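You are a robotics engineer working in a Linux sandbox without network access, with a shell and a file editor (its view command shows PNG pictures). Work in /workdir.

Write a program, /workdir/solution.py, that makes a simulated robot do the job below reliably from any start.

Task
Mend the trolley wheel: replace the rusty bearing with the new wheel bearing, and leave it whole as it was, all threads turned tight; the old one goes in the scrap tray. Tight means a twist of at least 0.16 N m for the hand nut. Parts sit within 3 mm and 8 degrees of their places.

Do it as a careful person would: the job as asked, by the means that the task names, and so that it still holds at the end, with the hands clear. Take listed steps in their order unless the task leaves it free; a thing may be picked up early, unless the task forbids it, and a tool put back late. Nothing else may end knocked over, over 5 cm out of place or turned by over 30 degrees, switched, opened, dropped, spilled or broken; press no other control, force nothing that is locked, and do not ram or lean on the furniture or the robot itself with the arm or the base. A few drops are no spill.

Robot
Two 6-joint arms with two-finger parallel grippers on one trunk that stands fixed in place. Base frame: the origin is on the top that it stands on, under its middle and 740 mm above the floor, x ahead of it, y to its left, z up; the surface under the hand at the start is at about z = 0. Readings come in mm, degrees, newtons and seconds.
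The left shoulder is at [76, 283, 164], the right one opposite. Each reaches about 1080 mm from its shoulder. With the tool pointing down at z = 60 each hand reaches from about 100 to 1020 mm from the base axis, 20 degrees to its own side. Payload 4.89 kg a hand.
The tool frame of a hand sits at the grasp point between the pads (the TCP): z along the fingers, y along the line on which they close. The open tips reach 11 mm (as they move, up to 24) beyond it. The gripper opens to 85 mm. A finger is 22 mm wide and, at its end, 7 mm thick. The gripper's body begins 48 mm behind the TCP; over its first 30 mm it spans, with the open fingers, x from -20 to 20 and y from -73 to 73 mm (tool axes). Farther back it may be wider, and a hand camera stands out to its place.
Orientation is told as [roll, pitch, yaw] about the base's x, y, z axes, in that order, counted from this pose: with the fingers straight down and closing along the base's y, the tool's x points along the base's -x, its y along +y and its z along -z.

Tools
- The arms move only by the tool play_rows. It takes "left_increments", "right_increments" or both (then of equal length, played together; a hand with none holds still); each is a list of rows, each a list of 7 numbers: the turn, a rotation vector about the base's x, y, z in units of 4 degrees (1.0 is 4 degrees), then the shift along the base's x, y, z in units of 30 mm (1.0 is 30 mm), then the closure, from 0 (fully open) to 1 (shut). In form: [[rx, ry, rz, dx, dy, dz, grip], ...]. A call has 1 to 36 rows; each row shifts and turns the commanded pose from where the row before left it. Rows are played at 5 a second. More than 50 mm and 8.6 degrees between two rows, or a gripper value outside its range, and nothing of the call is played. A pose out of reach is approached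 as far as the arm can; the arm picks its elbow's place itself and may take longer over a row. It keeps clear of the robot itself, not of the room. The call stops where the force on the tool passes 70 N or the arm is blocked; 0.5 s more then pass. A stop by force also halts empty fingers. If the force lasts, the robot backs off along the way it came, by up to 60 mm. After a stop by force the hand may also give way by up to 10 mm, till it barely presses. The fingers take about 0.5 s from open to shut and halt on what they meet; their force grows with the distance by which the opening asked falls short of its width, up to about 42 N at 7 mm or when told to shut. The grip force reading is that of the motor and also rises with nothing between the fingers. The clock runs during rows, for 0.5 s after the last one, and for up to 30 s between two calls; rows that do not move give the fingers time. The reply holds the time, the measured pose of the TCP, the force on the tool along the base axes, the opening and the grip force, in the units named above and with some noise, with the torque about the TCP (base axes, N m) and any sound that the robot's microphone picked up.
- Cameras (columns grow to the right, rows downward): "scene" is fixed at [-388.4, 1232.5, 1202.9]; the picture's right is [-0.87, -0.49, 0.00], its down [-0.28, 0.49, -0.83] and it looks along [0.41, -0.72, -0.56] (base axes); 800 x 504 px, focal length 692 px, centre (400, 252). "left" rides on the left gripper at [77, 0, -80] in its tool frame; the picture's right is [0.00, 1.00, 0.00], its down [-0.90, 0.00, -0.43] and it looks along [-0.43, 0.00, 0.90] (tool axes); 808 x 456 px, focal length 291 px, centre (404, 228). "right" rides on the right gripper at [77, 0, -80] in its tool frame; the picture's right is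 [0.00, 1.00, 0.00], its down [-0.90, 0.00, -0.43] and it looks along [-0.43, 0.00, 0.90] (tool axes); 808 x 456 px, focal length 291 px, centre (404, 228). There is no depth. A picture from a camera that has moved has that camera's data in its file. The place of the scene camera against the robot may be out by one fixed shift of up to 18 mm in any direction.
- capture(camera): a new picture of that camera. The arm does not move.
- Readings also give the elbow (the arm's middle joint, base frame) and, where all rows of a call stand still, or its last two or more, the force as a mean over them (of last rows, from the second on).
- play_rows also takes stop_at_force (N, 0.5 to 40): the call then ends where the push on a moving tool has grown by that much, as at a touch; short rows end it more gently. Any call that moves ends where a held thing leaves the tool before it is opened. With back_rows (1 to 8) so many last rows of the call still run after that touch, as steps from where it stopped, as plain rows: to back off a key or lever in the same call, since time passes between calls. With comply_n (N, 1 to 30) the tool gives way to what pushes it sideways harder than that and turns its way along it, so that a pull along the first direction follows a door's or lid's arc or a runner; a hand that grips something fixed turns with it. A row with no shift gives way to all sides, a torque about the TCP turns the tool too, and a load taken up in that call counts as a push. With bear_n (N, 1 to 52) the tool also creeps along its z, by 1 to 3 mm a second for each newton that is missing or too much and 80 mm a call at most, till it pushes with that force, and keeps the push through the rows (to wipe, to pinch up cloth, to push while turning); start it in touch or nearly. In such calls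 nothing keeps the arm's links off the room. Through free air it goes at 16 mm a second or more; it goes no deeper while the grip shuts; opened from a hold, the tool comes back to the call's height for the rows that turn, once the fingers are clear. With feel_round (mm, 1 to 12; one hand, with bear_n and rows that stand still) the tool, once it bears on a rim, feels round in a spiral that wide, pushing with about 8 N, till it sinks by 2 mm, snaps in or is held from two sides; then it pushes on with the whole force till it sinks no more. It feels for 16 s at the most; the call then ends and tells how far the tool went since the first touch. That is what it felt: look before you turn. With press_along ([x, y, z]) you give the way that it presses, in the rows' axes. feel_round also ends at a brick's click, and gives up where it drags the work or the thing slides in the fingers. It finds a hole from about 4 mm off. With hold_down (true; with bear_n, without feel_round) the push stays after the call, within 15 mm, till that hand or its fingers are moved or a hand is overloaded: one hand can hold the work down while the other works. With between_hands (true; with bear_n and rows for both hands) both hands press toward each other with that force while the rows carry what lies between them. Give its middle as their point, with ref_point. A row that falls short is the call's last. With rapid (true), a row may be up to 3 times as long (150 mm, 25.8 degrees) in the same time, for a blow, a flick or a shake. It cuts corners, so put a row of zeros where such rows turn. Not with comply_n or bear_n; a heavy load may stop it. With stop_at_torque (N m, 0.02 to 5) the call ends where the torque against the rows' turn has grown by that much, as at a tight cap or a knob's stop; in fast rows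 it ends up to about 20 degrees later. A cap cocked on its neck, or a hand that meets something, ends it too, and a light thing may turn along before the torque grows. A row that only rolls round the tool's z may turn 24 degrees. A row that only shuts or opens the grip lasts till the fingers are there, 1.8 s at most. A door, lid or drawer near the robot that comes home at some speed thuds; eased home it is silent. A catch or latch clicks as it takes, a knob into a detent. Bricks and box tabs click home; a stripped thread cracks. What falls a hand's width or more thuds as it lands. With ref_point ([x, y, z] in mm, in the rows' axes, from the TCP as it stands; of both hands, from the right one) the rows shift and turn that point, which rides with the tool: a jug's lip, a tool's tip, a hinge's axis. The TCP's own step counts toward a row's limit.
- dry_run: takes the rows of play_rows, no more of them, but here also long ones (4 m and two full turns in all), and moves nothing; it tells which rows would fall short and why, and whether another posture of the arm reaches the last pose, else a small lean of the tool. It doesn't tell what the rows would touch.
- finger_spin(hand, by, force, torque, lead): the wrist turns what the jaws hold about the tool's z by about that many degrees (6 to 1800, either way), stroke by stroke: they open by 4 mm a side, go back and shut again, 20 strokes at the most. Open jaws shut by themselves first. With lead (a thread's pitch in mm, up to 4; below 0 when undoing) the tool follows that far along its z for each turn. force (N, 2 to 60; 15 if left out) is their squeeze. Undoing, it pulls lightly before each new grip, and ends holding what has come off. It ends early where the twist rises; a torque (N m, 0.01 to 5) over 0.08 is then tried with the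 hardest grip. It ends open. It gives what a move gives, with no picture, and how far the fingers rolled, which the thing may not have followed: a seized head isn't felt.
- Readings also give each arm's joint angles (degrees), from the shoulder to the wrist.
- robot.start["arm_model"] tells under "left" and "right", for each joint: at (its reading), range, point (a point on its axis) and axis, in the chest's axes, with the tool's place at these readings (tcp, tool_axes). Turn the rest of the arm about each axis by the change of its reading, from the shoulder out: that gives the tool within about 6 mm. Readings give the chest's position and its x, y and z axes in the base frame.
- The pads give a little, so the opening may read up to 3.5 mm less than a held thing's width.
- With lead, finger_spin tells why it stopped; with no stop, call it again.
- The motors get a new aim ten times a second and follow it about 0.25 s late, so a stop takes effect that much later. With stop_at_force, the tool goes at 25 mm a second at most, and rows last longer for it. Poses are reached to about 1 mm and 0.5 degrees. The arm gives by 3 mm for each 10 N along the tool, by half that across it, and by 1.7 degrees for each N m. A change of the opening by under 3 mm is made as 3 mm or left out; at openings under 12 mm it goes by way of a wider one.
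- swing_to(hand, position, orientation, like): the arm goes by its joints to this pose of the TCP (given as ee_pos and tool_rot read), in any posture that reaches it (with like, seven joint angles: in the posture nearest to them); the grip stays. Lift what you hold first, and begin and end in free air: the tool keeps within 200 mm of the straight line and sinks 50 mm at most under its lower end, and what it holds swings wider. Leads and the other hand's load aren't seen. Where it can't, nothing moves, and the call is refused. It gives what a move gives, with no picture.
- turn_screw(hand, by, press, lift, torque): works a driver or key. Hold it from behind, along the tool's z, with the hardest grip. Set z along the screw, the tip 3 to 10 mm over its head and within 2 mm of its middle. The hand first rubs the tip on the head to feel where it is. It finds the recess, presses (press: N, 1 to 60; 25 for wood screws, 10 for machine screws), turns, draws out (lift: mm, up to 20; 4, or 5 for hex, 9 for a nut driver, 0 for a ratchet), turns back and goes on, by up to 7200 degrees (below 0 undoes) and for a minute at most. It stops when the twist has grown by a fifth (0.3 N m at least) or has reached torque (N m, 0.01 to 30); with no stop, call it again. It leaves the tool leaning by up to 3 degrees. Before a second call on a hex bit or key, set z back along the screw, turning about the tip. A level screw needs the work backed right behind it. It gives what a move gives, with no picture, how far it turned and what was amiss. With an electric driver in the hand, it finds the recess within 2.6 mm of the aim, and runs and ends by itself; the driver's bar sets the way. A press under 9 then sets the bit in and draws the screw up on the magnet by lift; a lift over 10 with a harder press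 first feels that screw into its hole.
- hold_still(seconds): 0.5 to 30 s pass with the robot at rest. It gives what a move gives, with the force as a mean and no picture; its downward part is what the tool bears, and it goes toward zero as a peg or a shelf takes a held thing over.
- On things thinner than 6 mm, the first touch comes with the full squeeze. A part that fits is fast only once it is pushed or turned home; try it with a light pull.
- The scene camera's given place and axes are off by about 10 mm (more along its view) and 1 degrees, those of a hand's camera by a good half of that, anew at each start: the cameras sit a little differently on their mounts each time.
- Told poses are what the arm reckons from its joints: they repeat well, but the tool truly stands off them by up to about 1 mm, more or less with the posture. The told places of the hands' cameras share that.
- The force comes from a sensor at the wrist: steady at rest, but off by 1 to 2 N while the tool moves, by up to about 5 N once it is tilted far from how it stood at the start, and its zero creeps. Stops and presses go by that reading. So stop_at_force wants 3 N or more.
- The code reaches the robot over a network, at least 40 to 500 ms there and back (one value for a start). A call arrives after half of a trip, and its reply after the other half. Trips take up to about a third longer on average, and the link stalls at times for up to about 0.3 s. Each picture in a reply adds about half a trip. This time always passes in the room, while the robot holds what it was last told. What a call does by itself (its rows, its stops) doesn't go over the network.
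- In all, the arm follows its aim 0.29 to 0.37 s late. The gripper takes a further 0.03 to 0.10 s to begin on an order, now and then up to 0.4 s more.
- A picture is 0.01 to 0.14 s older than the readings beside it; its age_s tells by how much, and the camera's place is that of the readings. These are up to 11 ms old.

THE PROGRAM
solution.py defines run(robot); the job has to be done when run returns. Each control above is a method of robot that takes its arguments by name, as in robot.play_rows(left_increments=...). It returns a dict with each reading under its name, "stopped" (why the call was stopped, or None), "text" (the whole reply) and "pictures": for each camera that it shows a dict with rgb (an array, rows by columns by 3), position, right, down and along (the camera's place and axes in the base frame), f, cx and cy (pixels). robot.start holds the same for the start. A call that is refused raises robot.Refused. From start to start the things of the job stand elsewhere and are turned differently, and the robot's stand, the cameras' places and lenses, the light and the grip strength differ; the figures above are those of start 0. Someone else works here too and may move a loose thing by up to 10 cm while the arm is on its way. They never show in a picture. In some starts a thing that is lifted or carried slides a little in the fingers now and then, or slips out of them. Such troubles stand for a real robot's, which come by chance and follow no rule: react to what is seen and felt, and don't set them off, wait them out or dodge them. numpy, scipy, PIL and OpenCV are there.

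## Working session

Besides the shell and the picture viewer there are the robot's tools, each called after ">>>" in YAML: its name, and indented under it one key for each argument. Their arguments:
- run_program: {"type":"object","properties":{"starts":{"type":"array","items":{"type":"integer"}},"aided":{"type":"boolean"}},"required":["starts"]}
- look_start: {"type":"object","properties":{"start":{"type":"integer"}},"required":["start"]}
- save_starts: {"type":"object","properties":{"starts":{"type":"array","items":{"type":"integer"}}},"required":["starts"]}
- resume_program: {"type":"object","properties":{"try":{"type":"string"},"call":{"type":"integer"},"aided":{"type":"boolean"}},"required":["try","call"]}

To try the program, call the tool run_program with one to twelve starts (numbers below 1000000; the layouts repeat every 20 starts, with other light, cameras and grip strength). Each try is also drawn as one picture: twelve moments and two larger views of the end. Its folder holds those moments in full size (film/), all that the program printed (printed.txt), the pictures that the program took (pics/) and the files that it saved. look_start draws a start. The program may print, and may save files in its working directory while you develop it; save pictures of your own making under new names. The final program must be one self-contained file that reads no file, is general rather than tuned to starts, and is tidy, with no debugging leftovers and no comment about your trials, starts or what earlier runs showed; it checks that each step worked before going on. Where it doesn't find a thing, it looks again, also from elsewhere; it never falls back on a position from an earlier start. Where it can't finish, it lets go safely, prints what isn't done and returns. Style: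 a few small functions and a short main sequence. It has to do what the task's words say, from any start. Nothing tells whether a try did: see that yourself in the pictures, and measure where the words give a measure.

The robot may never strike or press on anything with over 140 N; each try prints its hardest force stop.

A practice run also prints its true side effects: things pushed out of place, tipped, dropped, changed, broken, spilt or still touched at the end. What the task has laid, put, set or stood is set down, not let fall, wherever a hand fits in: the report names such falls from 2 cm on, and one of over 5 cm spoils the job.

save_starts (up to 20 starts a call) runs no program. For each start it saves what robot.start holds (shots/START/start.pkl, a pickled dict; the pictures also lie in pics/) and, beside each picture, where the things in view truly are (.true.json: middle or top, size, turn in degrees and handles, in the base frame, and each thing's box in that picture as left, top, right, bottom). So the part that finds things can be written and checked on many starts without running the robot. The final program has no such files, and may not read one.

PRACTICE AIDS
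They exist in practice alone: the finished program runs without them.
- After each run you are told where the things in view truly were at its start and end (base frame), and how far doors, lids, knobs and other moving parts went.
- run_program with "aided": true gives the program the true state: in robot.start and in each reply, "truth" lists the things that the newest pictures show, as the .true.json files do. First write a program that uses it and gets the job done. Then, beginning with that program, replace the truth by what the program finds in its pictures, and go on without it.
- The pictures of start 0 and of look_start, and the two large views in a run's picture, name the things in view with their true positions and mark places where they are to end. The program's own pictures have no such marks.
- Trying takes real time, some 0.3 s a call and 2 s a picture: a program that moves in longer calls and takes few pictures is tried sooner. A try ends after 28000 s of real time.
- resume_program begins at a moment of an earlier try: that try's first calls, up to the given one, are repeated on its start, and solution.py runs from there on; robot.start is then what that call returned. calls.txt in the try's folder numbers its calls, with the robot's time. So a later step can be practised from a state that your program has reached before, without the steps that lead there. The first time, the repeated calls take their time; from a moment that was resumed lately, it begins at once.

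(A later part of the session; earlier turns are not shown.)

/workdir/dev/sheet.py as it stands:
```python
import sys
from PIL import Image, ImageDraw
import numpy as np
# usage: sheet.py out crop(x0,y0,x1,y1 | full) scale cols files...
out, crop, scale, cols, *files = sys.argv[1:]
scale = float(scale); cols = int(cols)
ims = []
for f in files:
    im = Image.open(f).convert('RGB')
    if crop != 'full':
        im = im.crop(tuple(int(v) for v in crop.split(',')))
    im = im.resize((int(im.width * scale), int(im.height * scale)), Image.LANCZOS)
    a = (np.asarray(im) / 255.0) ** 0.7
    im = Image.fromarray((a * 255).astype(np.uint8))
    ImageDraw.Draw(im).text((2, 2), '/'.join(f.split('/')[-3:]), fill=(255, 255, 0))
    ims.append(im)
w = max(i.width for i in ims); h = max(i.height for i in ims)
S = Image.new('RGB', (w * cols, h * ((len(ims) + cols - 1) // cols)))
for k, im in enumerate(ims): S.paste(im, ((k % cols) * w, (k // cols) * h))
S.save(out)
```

```bash
cd /workdir; cat dev/exp_survey.py; cat solution.py | tail -120; nproc; free -g; python3 -c "import cv2, scipy, numpy; print(cv2.__version__, scipy.__version__, numpy.__version__)"
```

```text
import json, pickle
import numpy as np
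from PIL import Image
from scipy.spatial.transform import Rotation as Rot

DOWN = np.diag([-1.0, 1.0, -1.0])

def rot(roll=0, pitch=0, yaw=0):
    return Rot.from_euler('xyz', [roll, pitch, yaw], degrees=True)

class Arm:
    def __init__(self, robot, side):
        self.robot, self.side = robot, side
        self.grip = 0.0
        self.read(robot.start)
    def read(self, r):
        self.last = r
        s = self.side
        self.pos = np.array(r[s + '_ee_pos'], float)
        self.rot = rot(*r[s + '_tool_rot'])
        self.force = np.array(r[s + '_ft_force'], float)
        self.torque = np.array(r[s + '_torque'], float)
        self.width = r[s + '_gripper_width']
        return r
    def play(self, rows, **kw):
        r = self.robot.play_rows(**{self.side + '_increments': [[float(v) for v in x] for x in rows]}, **kw)
        return self.read(r)
    def rows(self, pos=None, R=None, step=40, astep=8):
        d = np.zeros(3) if pos is None else np.array(pos, float) - self.pos
        w = np.zeros(3) if R is None else np.degrees((R * self.rot.inv()).as_rotvec())
        n = int(max(1, np.ceil(np.linalg.norm(d) / step), np.ceil(np.linalg.norm(w) / astep)))
        return [[*(w / n / 4), *(d / n / 30), self.grip]] * n
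    def move(self, pos=None, R=None, step=40, astep=8, **kw):
        rows = self.rows(pos, R, step, astep)
        for i in range(0, len(rows), 36):
            r = self.play(rows[i:i + 36], **kw)
            if r['stopped']: break
        if 'out of reach' in r['text']:
            print([l for l in r['text'].splitlines() if 'reach' in l]); raise SystemError('reach')
        return r
    def set_grip(self, g, n=1):
        self.grip = g
        return self.play([[0, 0, 0, 0, 0, 0, g]] * n)
    def show(self, tag=''):
        r = self.last; s = self.side
        print(tag, 't', r['time'], self.pos, r[s + '_tool_rot'], 'F', self.force, 'Tz', self.torque[2], 'w', self.width, 'STOP' if r['stopped'] else '', r.get('sound', ''))
    def snap(self, name, cam=None):
        cam = cam or self.side
        r = self.robot.capture(camera=cam)
        p = r['pictures'][cam]
        pickle.dump({'pic': p, 'truth': r.get('truth'), 'pos': self.pos, 'rot': self.rot.as_matrix()}, open(name + '.pkl', 'wb'))
        Image.fromarray(p['rgb']).save(name + '.png')
        return r

def truth(r):
    t = r.get('truth')
    return t

def g(w): return 1 - w / 85
def tr(r, *names):
    for o in r['truth']:
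        if not names or any(n in o['name'] for n in names):
            if 'centre' in o and 'tilt' in o and o['name'] != 'leaflet': print('    ', o['name'], o['centre'], o['yaw'], o['tilt'])
def extra(r):
    skip = ('time', 'left_', 'right_', 'chest', 'right joints allow', 'left joints allow')
    for l in r['text'].splitlines():
        if not l.startswith(skip): print('   >>', l)
def ext(w): return 11 + np.sqrt(57.5**2 - (37 - (85 - w) / 2)**2) - 44

def run(robot):
    A = Arm(robot, 'right'); L = Arm(robot, 'left')
    ax = np.array([o for o in robot.start['truth'] if o['name'] == 'hub cap'][0]['centre'][:2] + [0.])
    L.move([330, 480, 620])
    A.move([*A.pos[:2], 420])
    A.move([350, -280, 420], rot(0, 25, 0)); A.snap('s0')
    A.move([300, 0, 420], rot(0, 25, 0)); A.snap('s1')
    for i, (d, p, y) in enumerate([((0, 0, 270), 0, 0), ((0, 0, 198), 0, 0), ((20, -110, 210), 0, 0), ((0, -30, 205), -33, 75), ((0, 0, 198), 0, 160), ((0, 0, 270), 0, 160)]):
        A.move(ax + d, rot(0, p, y)); A.snap('c%d' % i)
import json, pickle
import numpy as np
from PIL import Image
from scipy.spatial.transform import Rotation as Rot

DOWN = np.diag([-1.0, 1.0, -1.0])

def rot(roll=0, pitch=0, yaw=0):
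    return Rot.from_euler('xyz', [roll, pitch, yaw], degrees=True)

class Arm:
    def __init__(self, robot, side):
        self.robot, self.side = robot, side
        self.grip = 0.0
        self.read(robot.start)
    def read(self, r):
        self.last = r
        s = self.side
        self.pos = np.array(r[s + '_ee_pos'], float)
        self.rot = rot(*r[s + '_tool_rot'])
        self.force = np.array(r[s + '_ft_force'], float)
        self.torque = np.array(r[s + '_torque'], float)
        self.width = r[s + '_gripper_width']
        return r
    def play(self, rows, **kw):
        r = self.robot.play_rows(**{self.side + '_increments': [[float(v) for v in x] for x in rows]}, **kw)
        return self.read(r)
    def rows(self, pos=None, R=None, step=40, astep=8):
        d = np.zeros(3) if pos is None else np.array(pos, float) - self.pos
        w = np.zeros(3) if R is None else np.degrees((R * self.rot.inv()).as_rotvec())
        n = int(max(1, np.ceil(np.linalg.norm(d) / step), np.ceil(np.linalg.norm(w) / astep)))
        return [[*(w / n / 4), *(d / n / 30), self.grip]] * n
    def move(self, pos=None, R=None, step=40, astep=8, **kw):
        rows = self.rows(pos, R, step, astep)
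        for i in range(0, len(rows), 36):
            r = self.play(rows[i:i + 36], **kw)
            if r['stopped']: break
        if 'out of reach' in r['text']:
            print([l for l in r['text'].splitlines() if 'reach' in l]); raise SystemError('reach')
        return r
    def set_grip(self, g, n=1):
        self.grip = g
        return self.play([[0, 0, 0, 0, 0, 0, g]] * n)
    def show(self, tag=''):
        r = self.last; s = self.side
        print(tag, 't', r['time'], self.pos, r[s + '_tool_rot'], 'F', self.force, 'Tz', self.torque[2], 'w', self.width, 'STOP' if r['stopped'] else '', r.get('sound', ''))
    def snap(self, name, cam=None):
        cam = cam or self.side
        r = self.robot.capture(camera=cam)
        p = r['pictures'][cam]
        pickle.dump({'pic': p, 'truth': r.get('truth'), 'pos': self.pos, 'rot': self.rot.as_matrix()}, open(name + '.pkl', 'wb'))
        Image.fromarray(p['rgb']).save(name + '.png')
        return r

def truth(r):
    t = r.get('truth')
    return t

def g(w): return 1 - w / 85
def tr(r, *names):
    for o in r['truth']:
        if not names or any(n in o['name'] for n in names):
            if 'centre' in o and 'tilt' in o and o['name'] != 'leaflet': print('    ', o['name'], o['centre'], o['yaw'], o['tilt'])
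def extra(r):
    skip = ('time', 'left_', 'right_', 'chest', 'right joints allow', 'left joints allow')
    for l in r['text'].splitlines():
        if not l.startswith(skip): print('   >>', l)
def ext(w): return 11 + np.sqrt(57.5**2 - (37 - (85 - w) / 2)**2) - 44

def run(robot):
    A = Arm(robot, 'right')
    A.grip = g(18)
    A.move([200, 82, 225]); A.move([254, 82, 225]); A.move([254, 82, 188])
    for i in range(20):
        r = A.play([[0, 0, 0, 0, 0, -1.5 / 30, A.grip]]); A.show('cap'); extra(r)
        if A.force[2] > 22: break
    tr(A.snap('cap'), 'cap')
    A.move(None); 
    for i in range(3):
        r = A.play([[0, 0, 0, 0, 0, 3 / 30, A.grip]]); A.show('cap up'); extra(r)
    A.move([254, 82, 165], stop_at_force=15); A.show('again'); extra(A.last)
    A.set_grip(g(45)); A.move([254, 82, 260]); tr(A.snap('cap2'), 'cap')
    A.move([430, -330, 260], rot(0, 0, 90))
    for pitch in (-40, -55):
        A.move([450, -260, 120], rot(0, pitch, 90)); A.move([450, -260, 70]); A.move([450, -260, 0], stop_at_force=5); A.show('cam touch'); print(A.torque)
        A.move([450, -260, 120])
2
               total        used        free      shared  buff/cache   available
Mem:               3           0           3           0           0           3
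Swap:              0           0           0
4.12.0 1.16.1 2.3.5
```

```bash
cd /workdir; python3 dev/sheet.py /tmp/a.png full 1 2 data/sv0/s0.png data/sv0/s1.png data/sv0/c0.png data/sv0/c1.png data/sv0/c2.png data/sv0/c3.png data/sv0/c4.png data/sv0/c5.png; python3 - <<'E'
import pickle
d=pickle.load(open('data/sv0/c1.pkl','rb'))
print({k:v for k,v in d['pic'].items() if k!='rgb'}); print(d['pos'],d['rot'])
for o in d['truth']: print(o)
s=pickle.load(open('shots/0/start.pkl','rb')); print(s.keys()); print(s['arm_model']); print(s['text'])
E
```

```text
{'position': array([176.2,  80.9, 276.4]), 'right': array([2.1e-03, 1.0e+00, 5.0e-04]), 'down': array([ 0.902 , -0.0021,  0.4318]), 'along': array([ 4.318e-01, -4.000e-04, -9.020e-01]), 'f': 290.8, 'cx': 404.0, 'cy': 228.0, 'age_s': 0.128}
[254.1  82.3 197.6] [[ 0.99999848  0.00174533  0.        ]
 [-0.00174533  0.99999848 -0.        ]
 [-0.          0.          1.        ]]
{'name': 'wheel bearing', 'centre': [109.0, 22.0, 10.0], 'size': [38.0, 38.0, 19.0], 'yaw': 177.0, 'tilt': 0, 'foot_top_z': [0.0, 19.0]}
{'name': 'thread guard', 'centre': [254.0, 82.0, 113.0], 'size': [56.0, 56.0, 11.0], 'yaw': -90.0, 'tilt': 0, 'foot_top_z': [107.0, 118.0]}
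{'name': 'spoked wheel', 'centre': [254.0, 82.0, 72.0], 'size': [125.0, 125.0, 54.0], 'yaw': -90.0, 'tilt': 0, 'foot_top_z': [45.0, 99.0]}
{'name': 'hand nut', 'centre': [254.0, 82.0, 135.0], 'size': [40.0, 40.0, 15.0], 'yaw': -90.0, 'tilt': 0, 'foot_top_z': [128.0, 143.0]}
{'name': 'hub cap', 'centre': [254.0, 82.0, 156.0], 'size': [28.0, 28.0, 20.0], 'yaw': -90.0, 'tilt': 0, 'foot_top_z': [146.0, 166.0]}
{'name': 'scrap tray', 'top': [282.0, -180.0, 4.0], 'size': [120.0, 90.0], 'yaw': 27.0}
{'name': 'leaflet', 'centre': [497.0, 33.0, 133.0], 'size': [420.0, 193.0, 265.0], 'yaw': -87.0, 'tilt': 0, 'foot_top_z': [0.0, 265.0]}
{'name': 'scrap tray', 'centre': [282.0, -180.0, 15.0], 'size': [130.0, 100.0, 30.0], 'yaw': 27.0, 'tilt': 0, 'foot_top_z': [0.0, 30.0]}
{'name': 'light switch rocker', 'centre': [636.0, 600.0, 453.0], 'handles': [[636.0, 600.0, 433.0]], 'moves': 'turns', 'axis': [0.0, -1.0, 0.0], 'pivot': [637.0, 600.0, 453.0], 'now': 7.0, 'shut_open': [-7.0, 7.0]}
dict_keys(['stopped', 'text', 'time', 'left_ee_pos', 'left_tool_rot', 'left_ft_force', 'left_torque', 'left_gripper_width', 'left_gripper_force', 'left_joint angles', 'left_elbow', 'right_ee_pos', 'right_tool_rot', 'right_ft_force', 'right_torque', 'right_gripper_width', 'right_gripper_force', 'right_joint angles', 'right_elbow', 'chest position', 'chest axes', 'pictures', 'arm_model'])
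{'left': {'at': [-6.64, -2.05, 0.0, 87.64, 85.6, 90.01, -6.63], 'range': [[-170.0, 170.0], [-95.0, 112.0], [0.0, 0.0], [2.0, 164.0], [-66.0, 273.0], [-170.0, 170.0], [-175.0, 175.0]], 'point': [[60.0, 420.0, 0.0], [75.9, 282.9, 0.0], [75.9, 282.9, 0.0], [45.7, 411.3, 424.8], [433.9, 456.5, 454.9], [448.6, 330.3, 454.9], [547.9, 341.9, 354.9]], 'axis': [[0.0, 0.0, -1.0], [-0.1156, 0.9933, 0.0], [0.0, 0.0, 0.0], [-0.1156, 0.9933, 0.0], [0.1156, -0.9933, 0.0], [0.9933, 0.1156, 0.0002], [-0.0001, -0.0002, 1.0]], 'slides': [False, False, False, False, False, False, False], 'tcp': [548.0, 341.9, 212.9], 'tool_axes': [[-1.0, -0.0002, -0.0001], [-0.0002, 1.0, 0.0002], [0.0001, 0.0002, -1.0]]}, 'right': {'at': [11.98, 2.63, 0.0, 80.93, 83.61, 90.01, 11.95], 'range': [[-170.0, 170.0], [-95.0, 112.0], [0.0, 0.0], [2.0, 164.0], [-66.0, 273.0], [-170.0, 170.0], [-175.0, 175.0]], 'point': [[60.0, -420.0, 0.0], [31.3, -285.0, 0.0], [31.3, -285.0, 0.0], [77.6, -409.1, 424.6], [458.6, -328.2, 468.6], [432.2, -204.0, 468.6], [530.2, -183.2, 368.7]], 'axis': [[0.0, 0.0, 1.0], [-0.2076, 0.9782, 0.0], [0.0, 0.0, 0.0], [-0.2076, 0.9782, 0.0], [0.2076, -0.9782, 0.0], [-0.9782, -0.2076, -0.001], [0.001, 0.0001, -1.0]], 'slides': [False, False, False, False, False, False, False], 'tcp': [530.3, -183.2, 226.7], 'tool_axes': [[-1.0, -0.0006, -0.001], [-0.0006, 1.0, 0.0001], [0.001, 0.0001, -1.0]]}}
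time: 0.0
left_ee_pos: [547.9, 342.1, 376.9]
left_tool_rot: [0.0, 0.0, 0.0]
left_ft_force: [0.0, 0.0, 0.0]
left_torque: [0.0, 0.0, 0.0]
left_gripper_width: 85.1
left_gripper_force: 0.1
left_joint angles: [-6.6, -2.1, 0.0, 87.6, 85.6, 90.0, -6.6]
left_elbow: [45.8, 411.0, 589.1]
right_ee_pos: [530.2, -183.1, 390.6]
right_tool_rot: [0.0, -0.1, 0.0]
right_ft_force: [0.0, 0.0, 0.0]
right_torque: [0.0, 0.0, 0.0]
right_gripper_width: 85.1
right_gripper_force: 0.0
right_joint angles: [12.0, 2.6, 0.0, 80.9, 83.6, 90.0, 11.9]
right_elbow: [78.0, -408.8, 589.3]
chest position: [0.2, -0.0, 164.1]
chest axes: [[1.0, 0.0, 0.0], [0.0, 1.0, 0.0], [0.0, 0.0, 1.0]]
```

View /tmp/a.png

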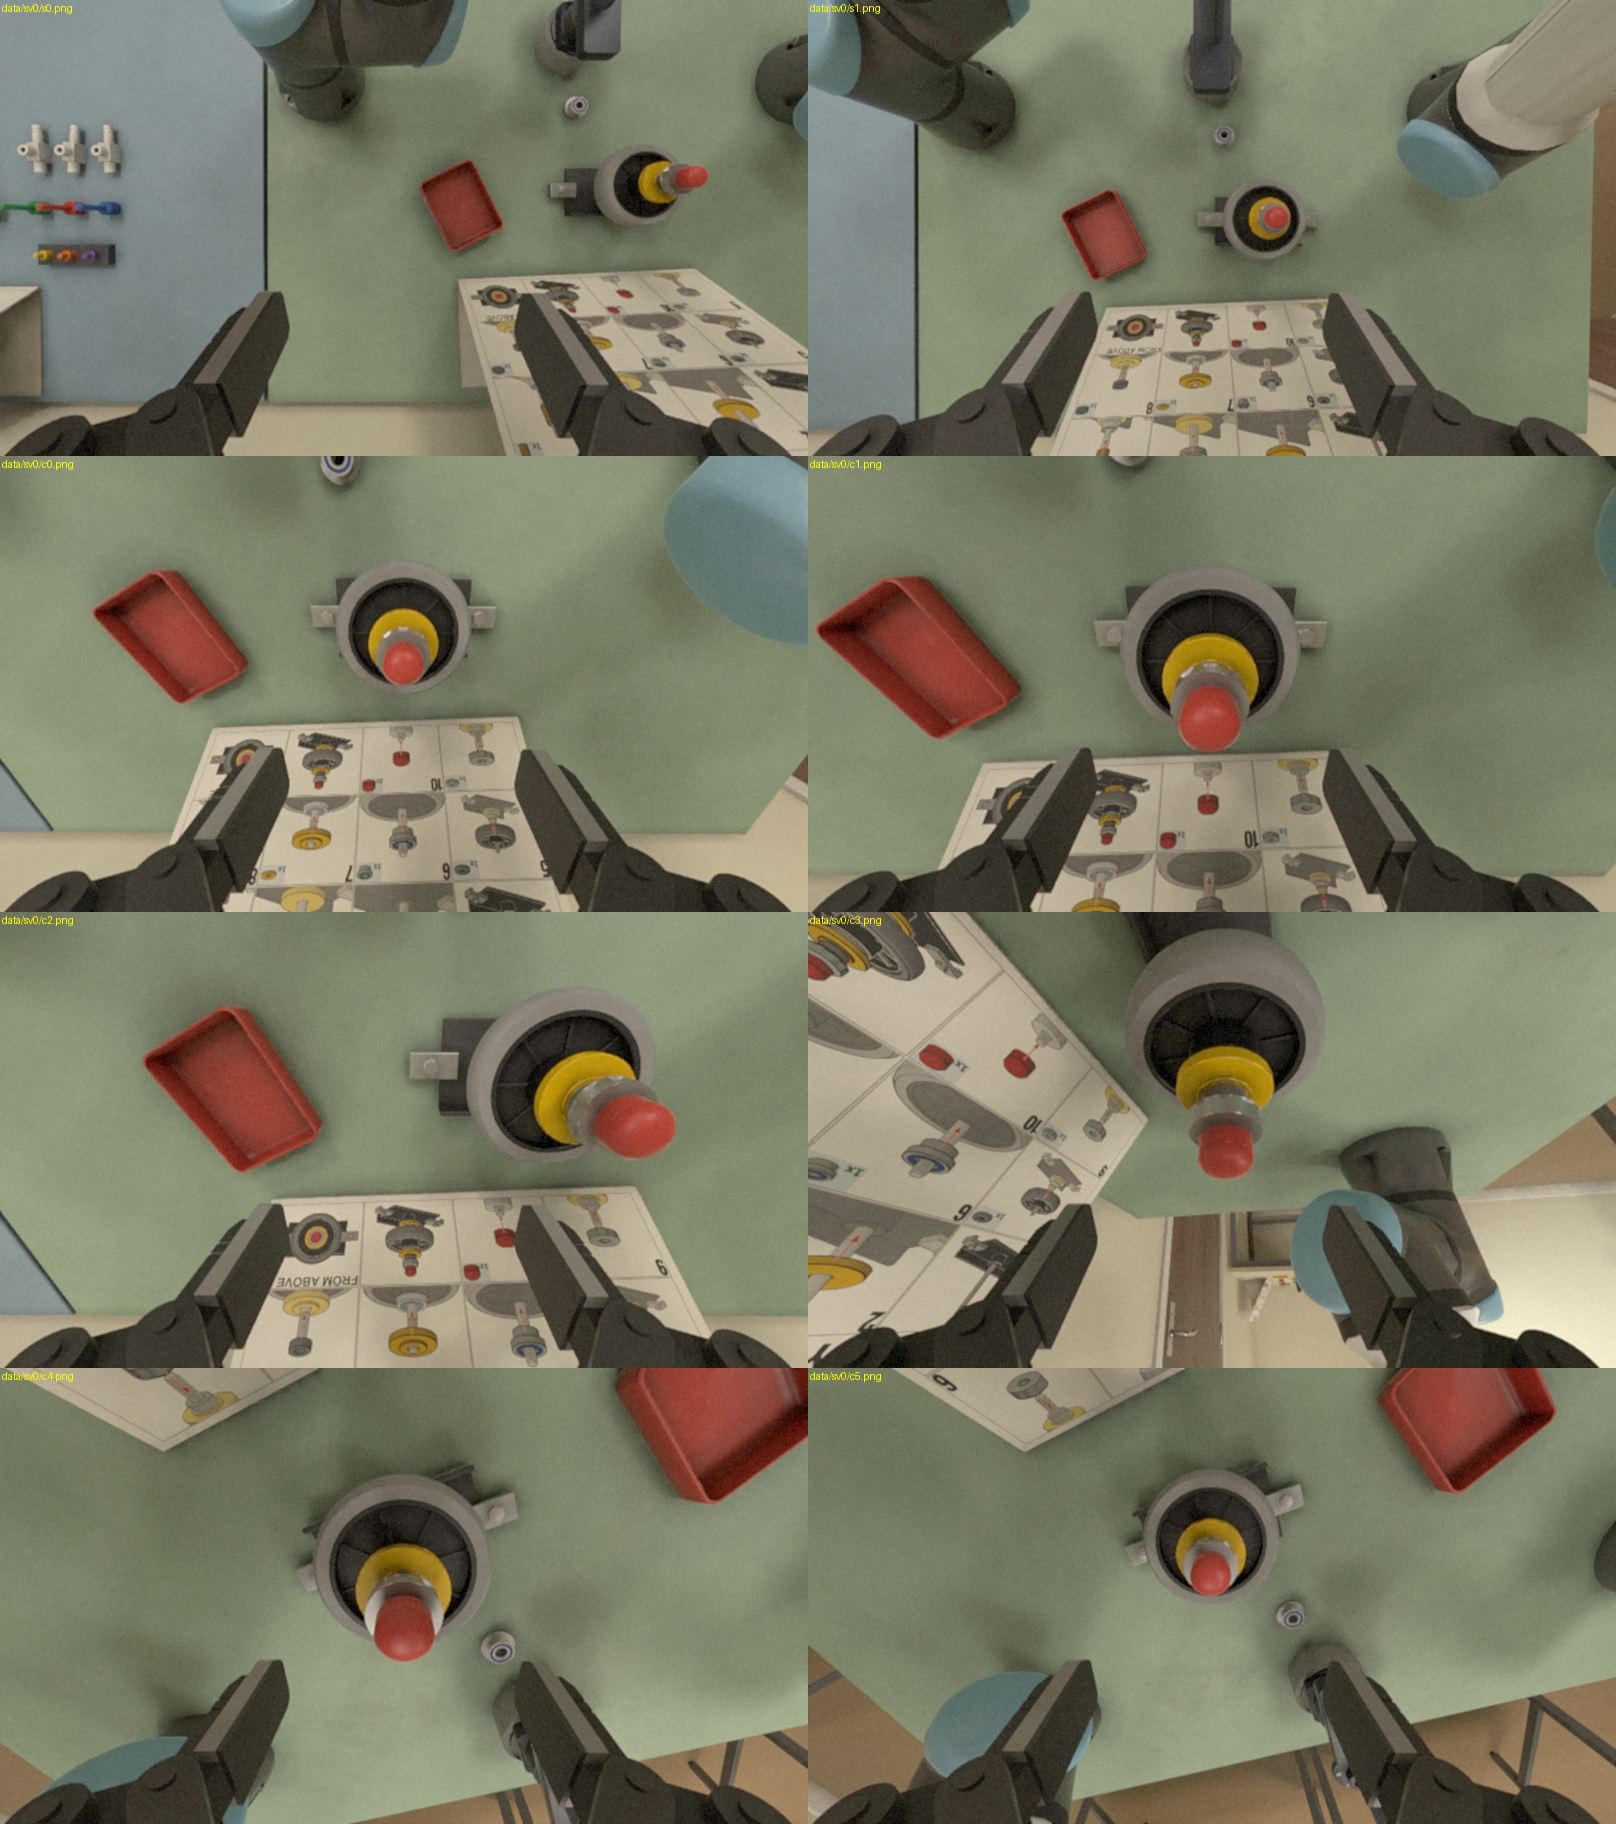

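```bash
cd /workdir; python3 dev/sheet.py /tmp/a.png full 0.6 4 $(for i in $(seq 0 19); do echo data/sv$i/s1.png; done); python3 dev/sheet.py /tmp/b.png 250,60,560,330 1.2 5 $(for i in $(seq 0 19); do echo data/sv$i/c1.png; done)
```

```text
(no output)
```

View /tmp/a.png

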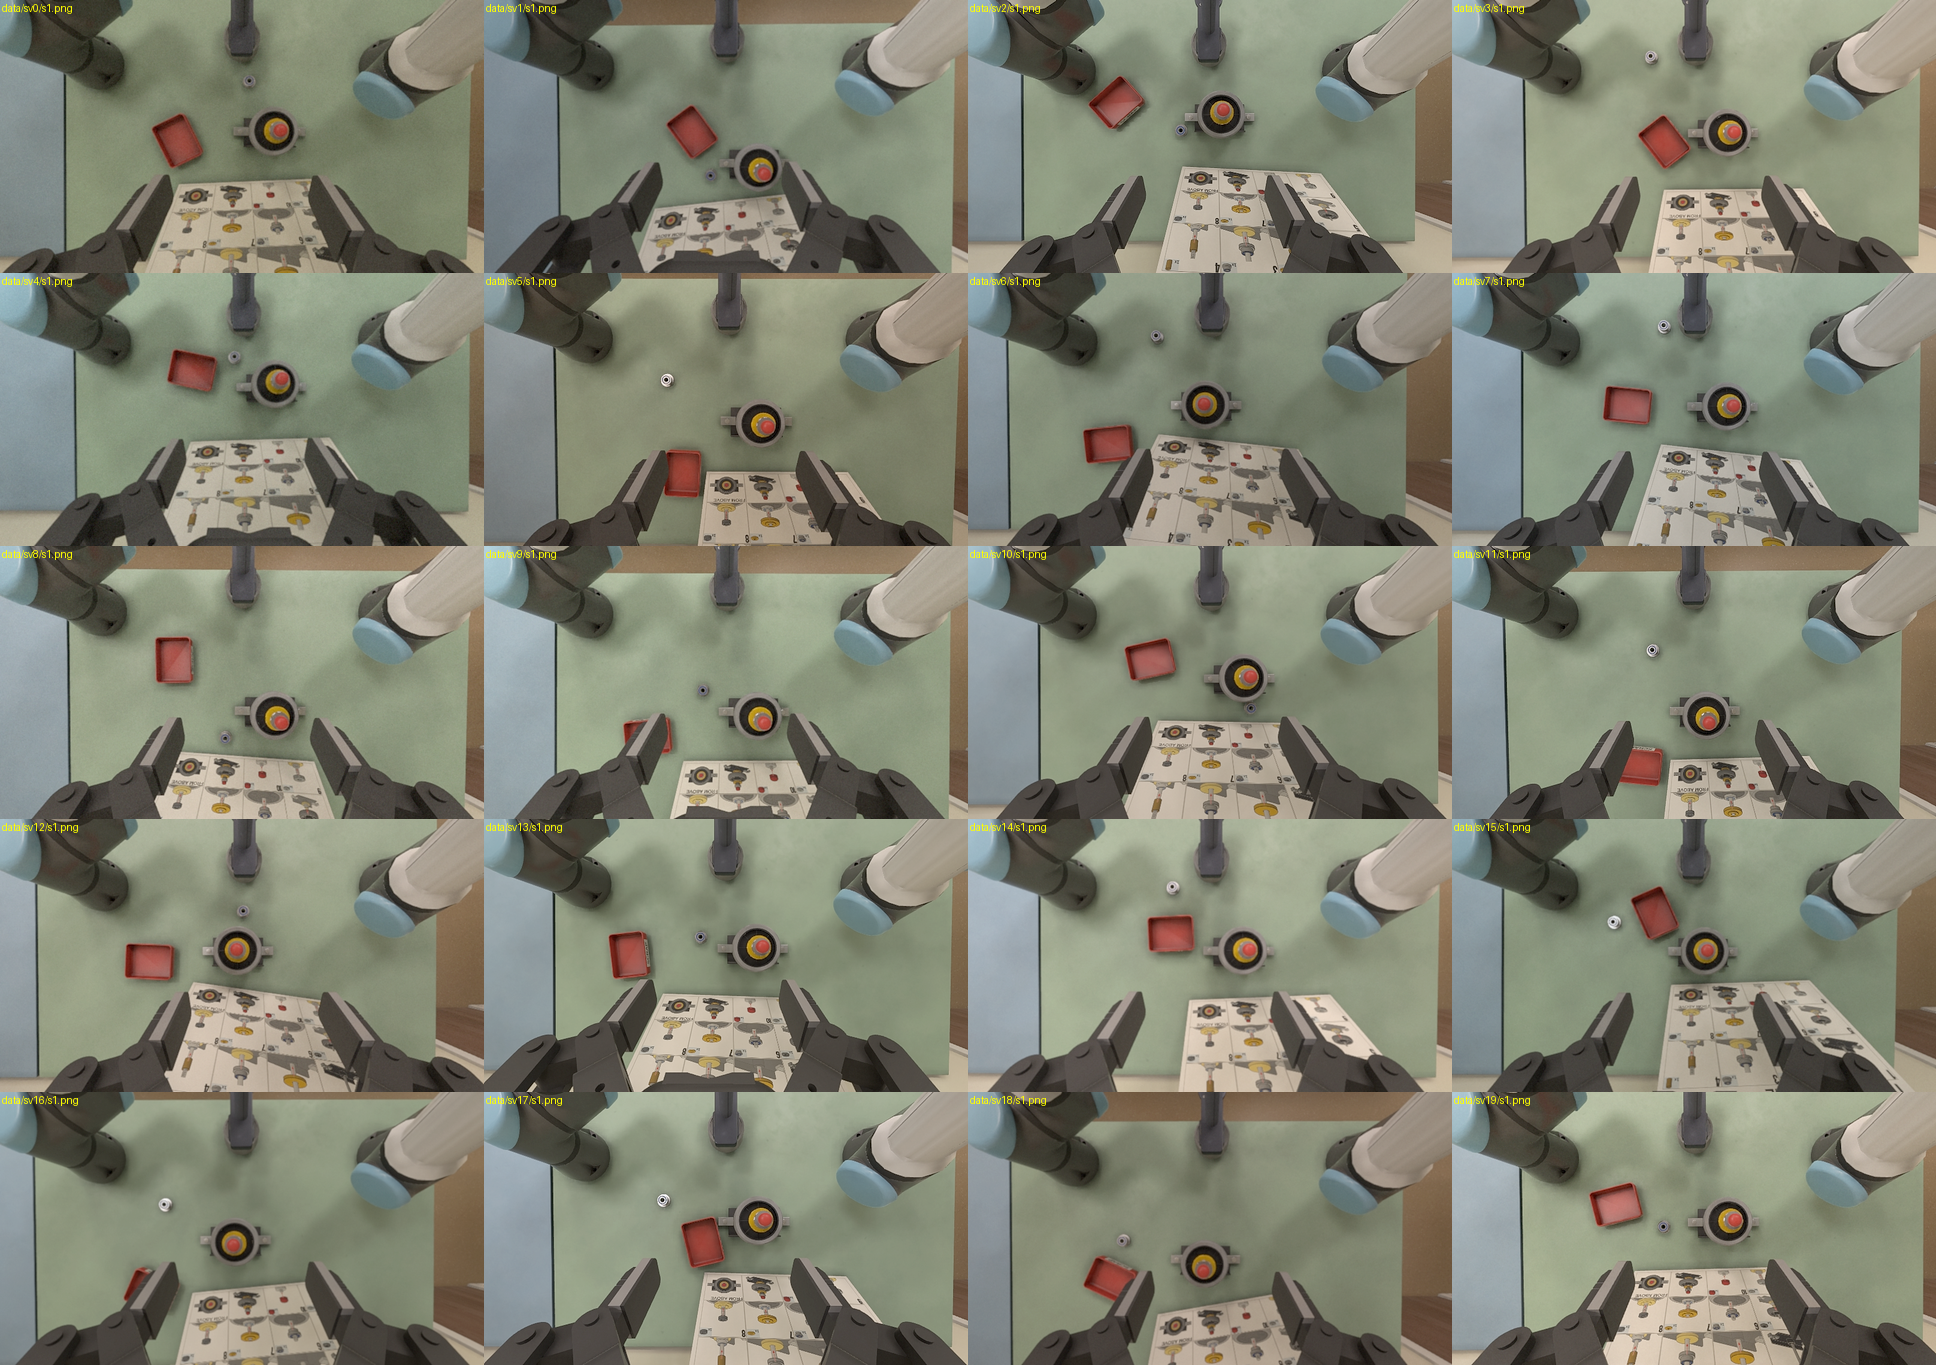

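View /tmp/b.png

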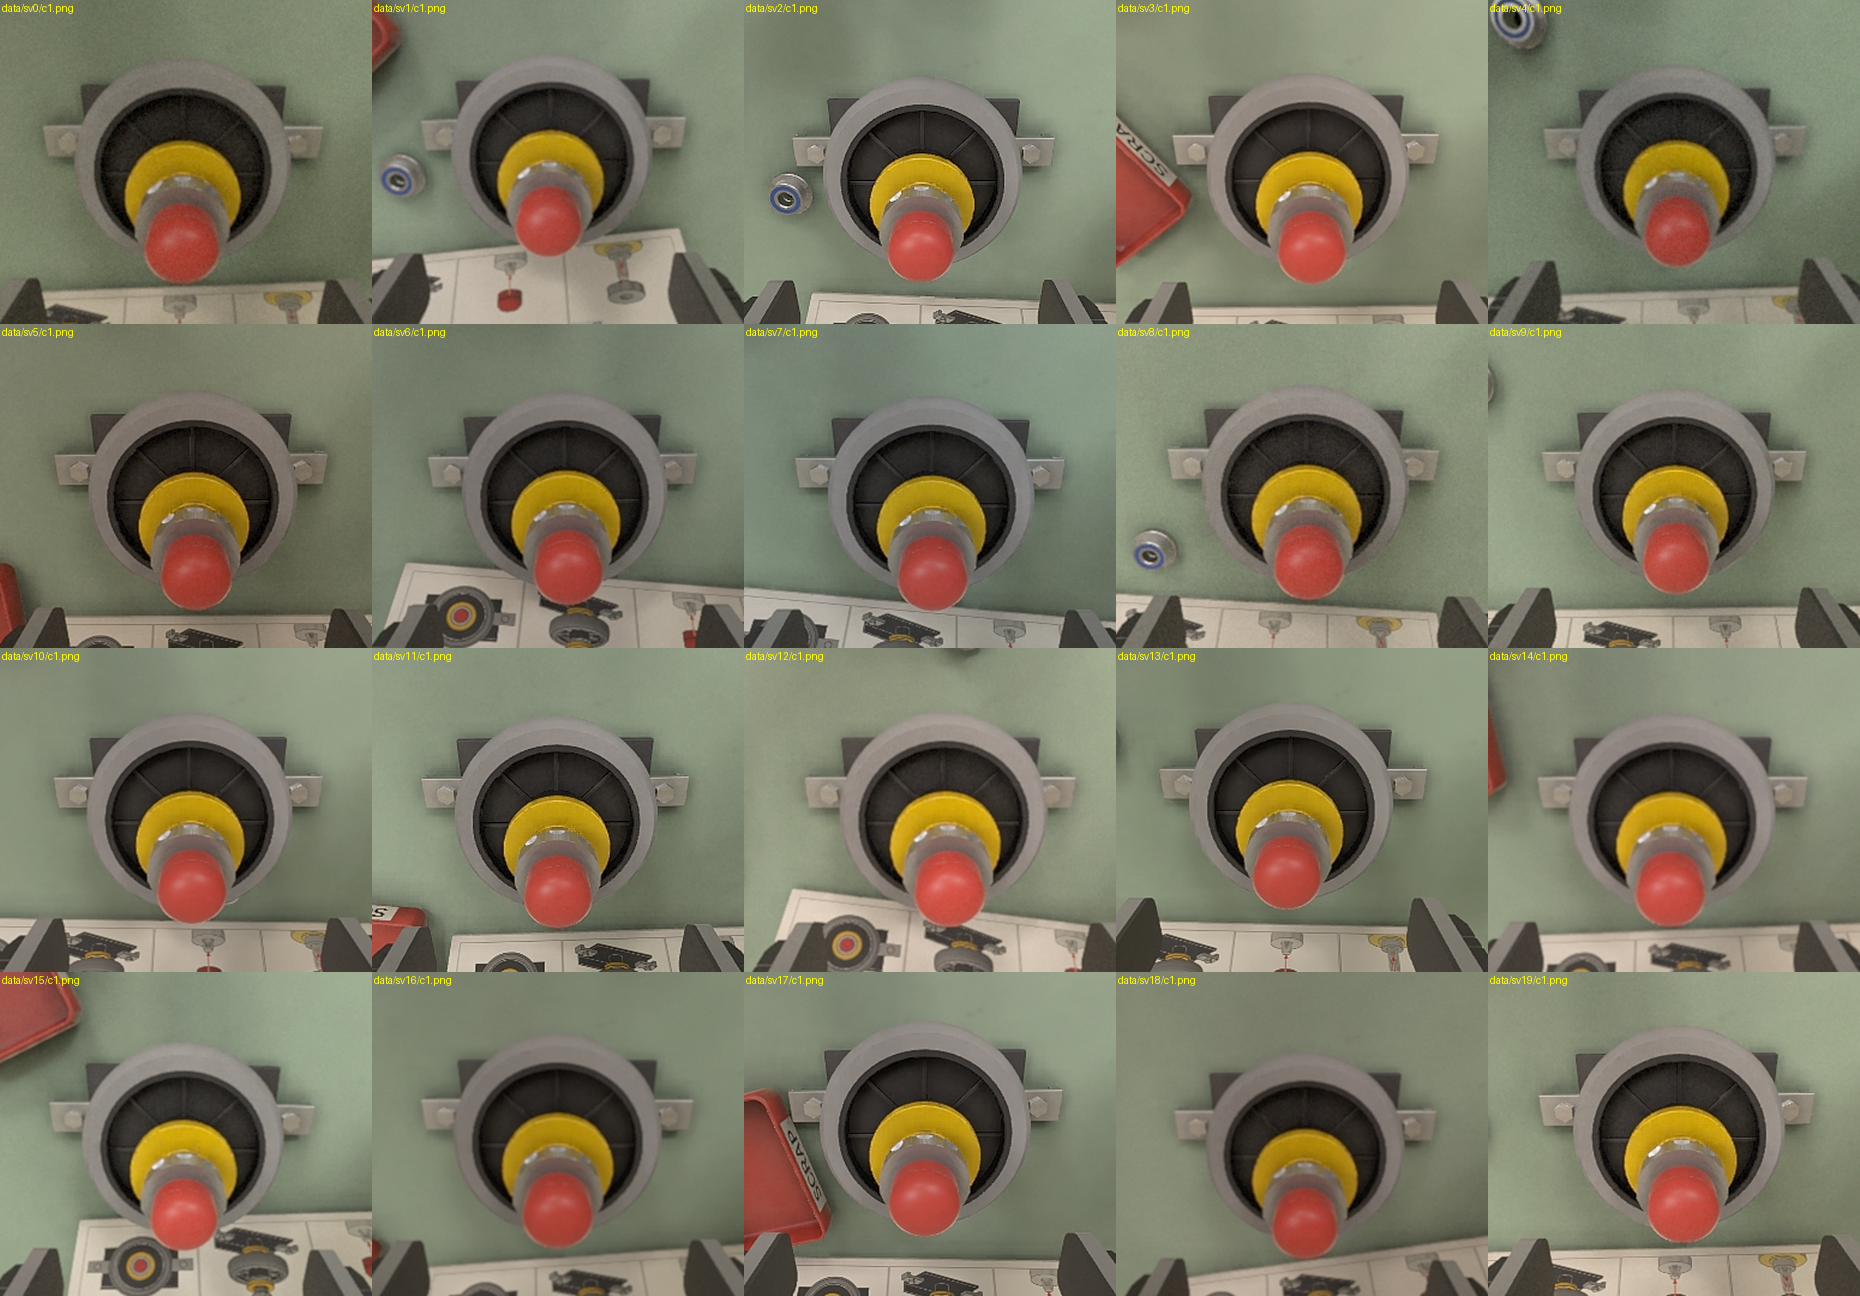

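```bash
cd /workdir; ls runs/003_start0 runs/006_start0 runs/008_start0 runs/013_start0 runs/014_start0 runs/016_start0 | grep -v pkl | tr '\n' ' '; python3 dev/sheet.py /tmp/a.png 200,40,610,400 1 5 $(ls runs/003_start0/parked*.png runs/006_start0/parked*.png runs/013_start0/before*.png runs/013_start0/grip*.png runs/013_start0/over*.png runs/014_start0/before*.png runs/014_start0/over*.png 2>/dev/null)
```

```text
runs/003_start0: calls.txt cap0.png cap1.png cap2.png film film.png nut0.png pics printed.txt side.png solution.py  runs/006_start0: bare.png before_collar.png before_guard.png before_wheel.png calls.txt film film.png grip_collar.png grip_guard.png grip_wheel.png held_collar.png held_guard.png held_wheel.png nut_held.png nut_lift.png parked_collar.png parked_guard.png parked_nut.png parked_wheel.png pics printed.txt side.png solution.py  runs/008_start0: calls.txt film film.png grip_spacer.png held_spacer.png open_spacer.png pics printed.txt solution.py  runs/013_start0: calls.txt film film.png fitted_collar.png fitted_guard.png fitted_spacer.png fitted_wheel bearing.png fitted_wheel.png grip_collar.png grip_guard.png grip_nut.png grip_rusty.png grip_spacer.png grip_spoked.png grip_wheel bearing.png held_collar.png held_guard.png held_nut.png held_rusty.png held_spacer.png held_spoked.png held_wheel bearing.png nut_on.png open_collar.png open_guard.png open_nut.png open_rusty.png open_spacer.png open_spoked.png open_wheel bearing.png over_collar.png over_guard.png over_spacer.png over_wheel bearing.png over_wheel.png parked_rusty.png parked_spacer.png pics printed.txt solution.py  runs/014_start0: calls.txt film film.png fitted_collar.png fitted_guard.png nut0.png nut1.png nut2.png nut3.png nut4.png pics printed.txt solution.py  runs/016_start0: calls.txt cap.png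 cap2.png film film.png pics printed.txt solution.py Traceback (most recent call last):
  File "/workdir/dev/sheet.py", line 9, in <module>
    im = Image.open(f).convert('RGB')
         ~~~~~~~~~~^^^
    fp = builtins.open(filename, "rb")
FileNotFoundError: [Errno 2] No such file or directory: 'runs/013_start0/grip_wheel'
```

View /tmp/a.png

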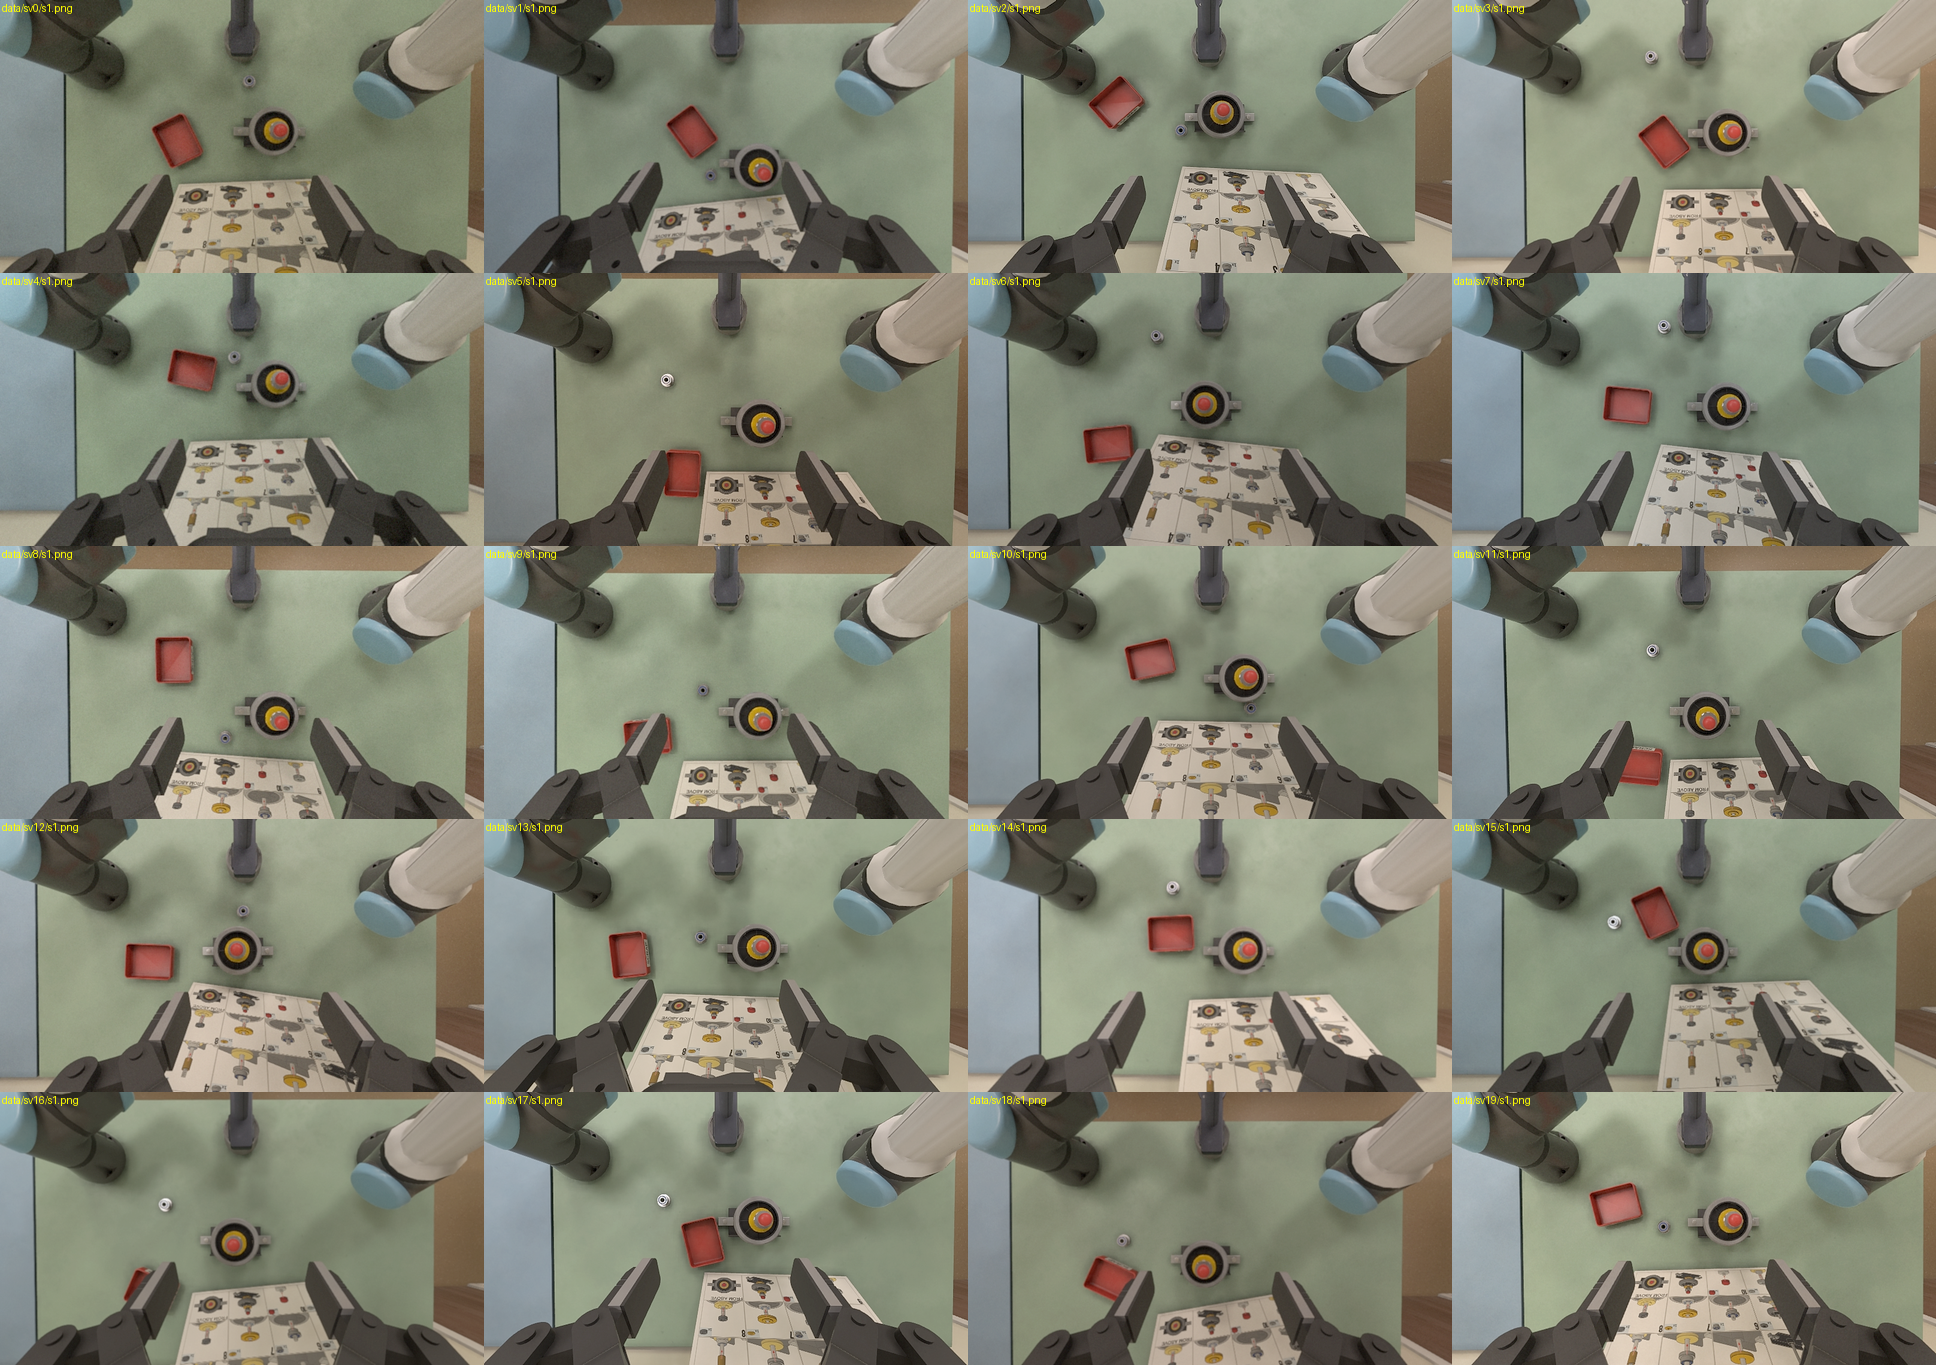

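```bash
cd /workdir; python3 dev/sheet.py /tmp/a.png 200,40,610,400 0.95 5 runs/006_start0/parked*.png runs/013_start0/parked*.png runs/006_start0/bare.png runs/013_start0/grip*.png runs/013_start0/over*.png runs/013_start0/nut_on.png
```

```text
(no output)
```

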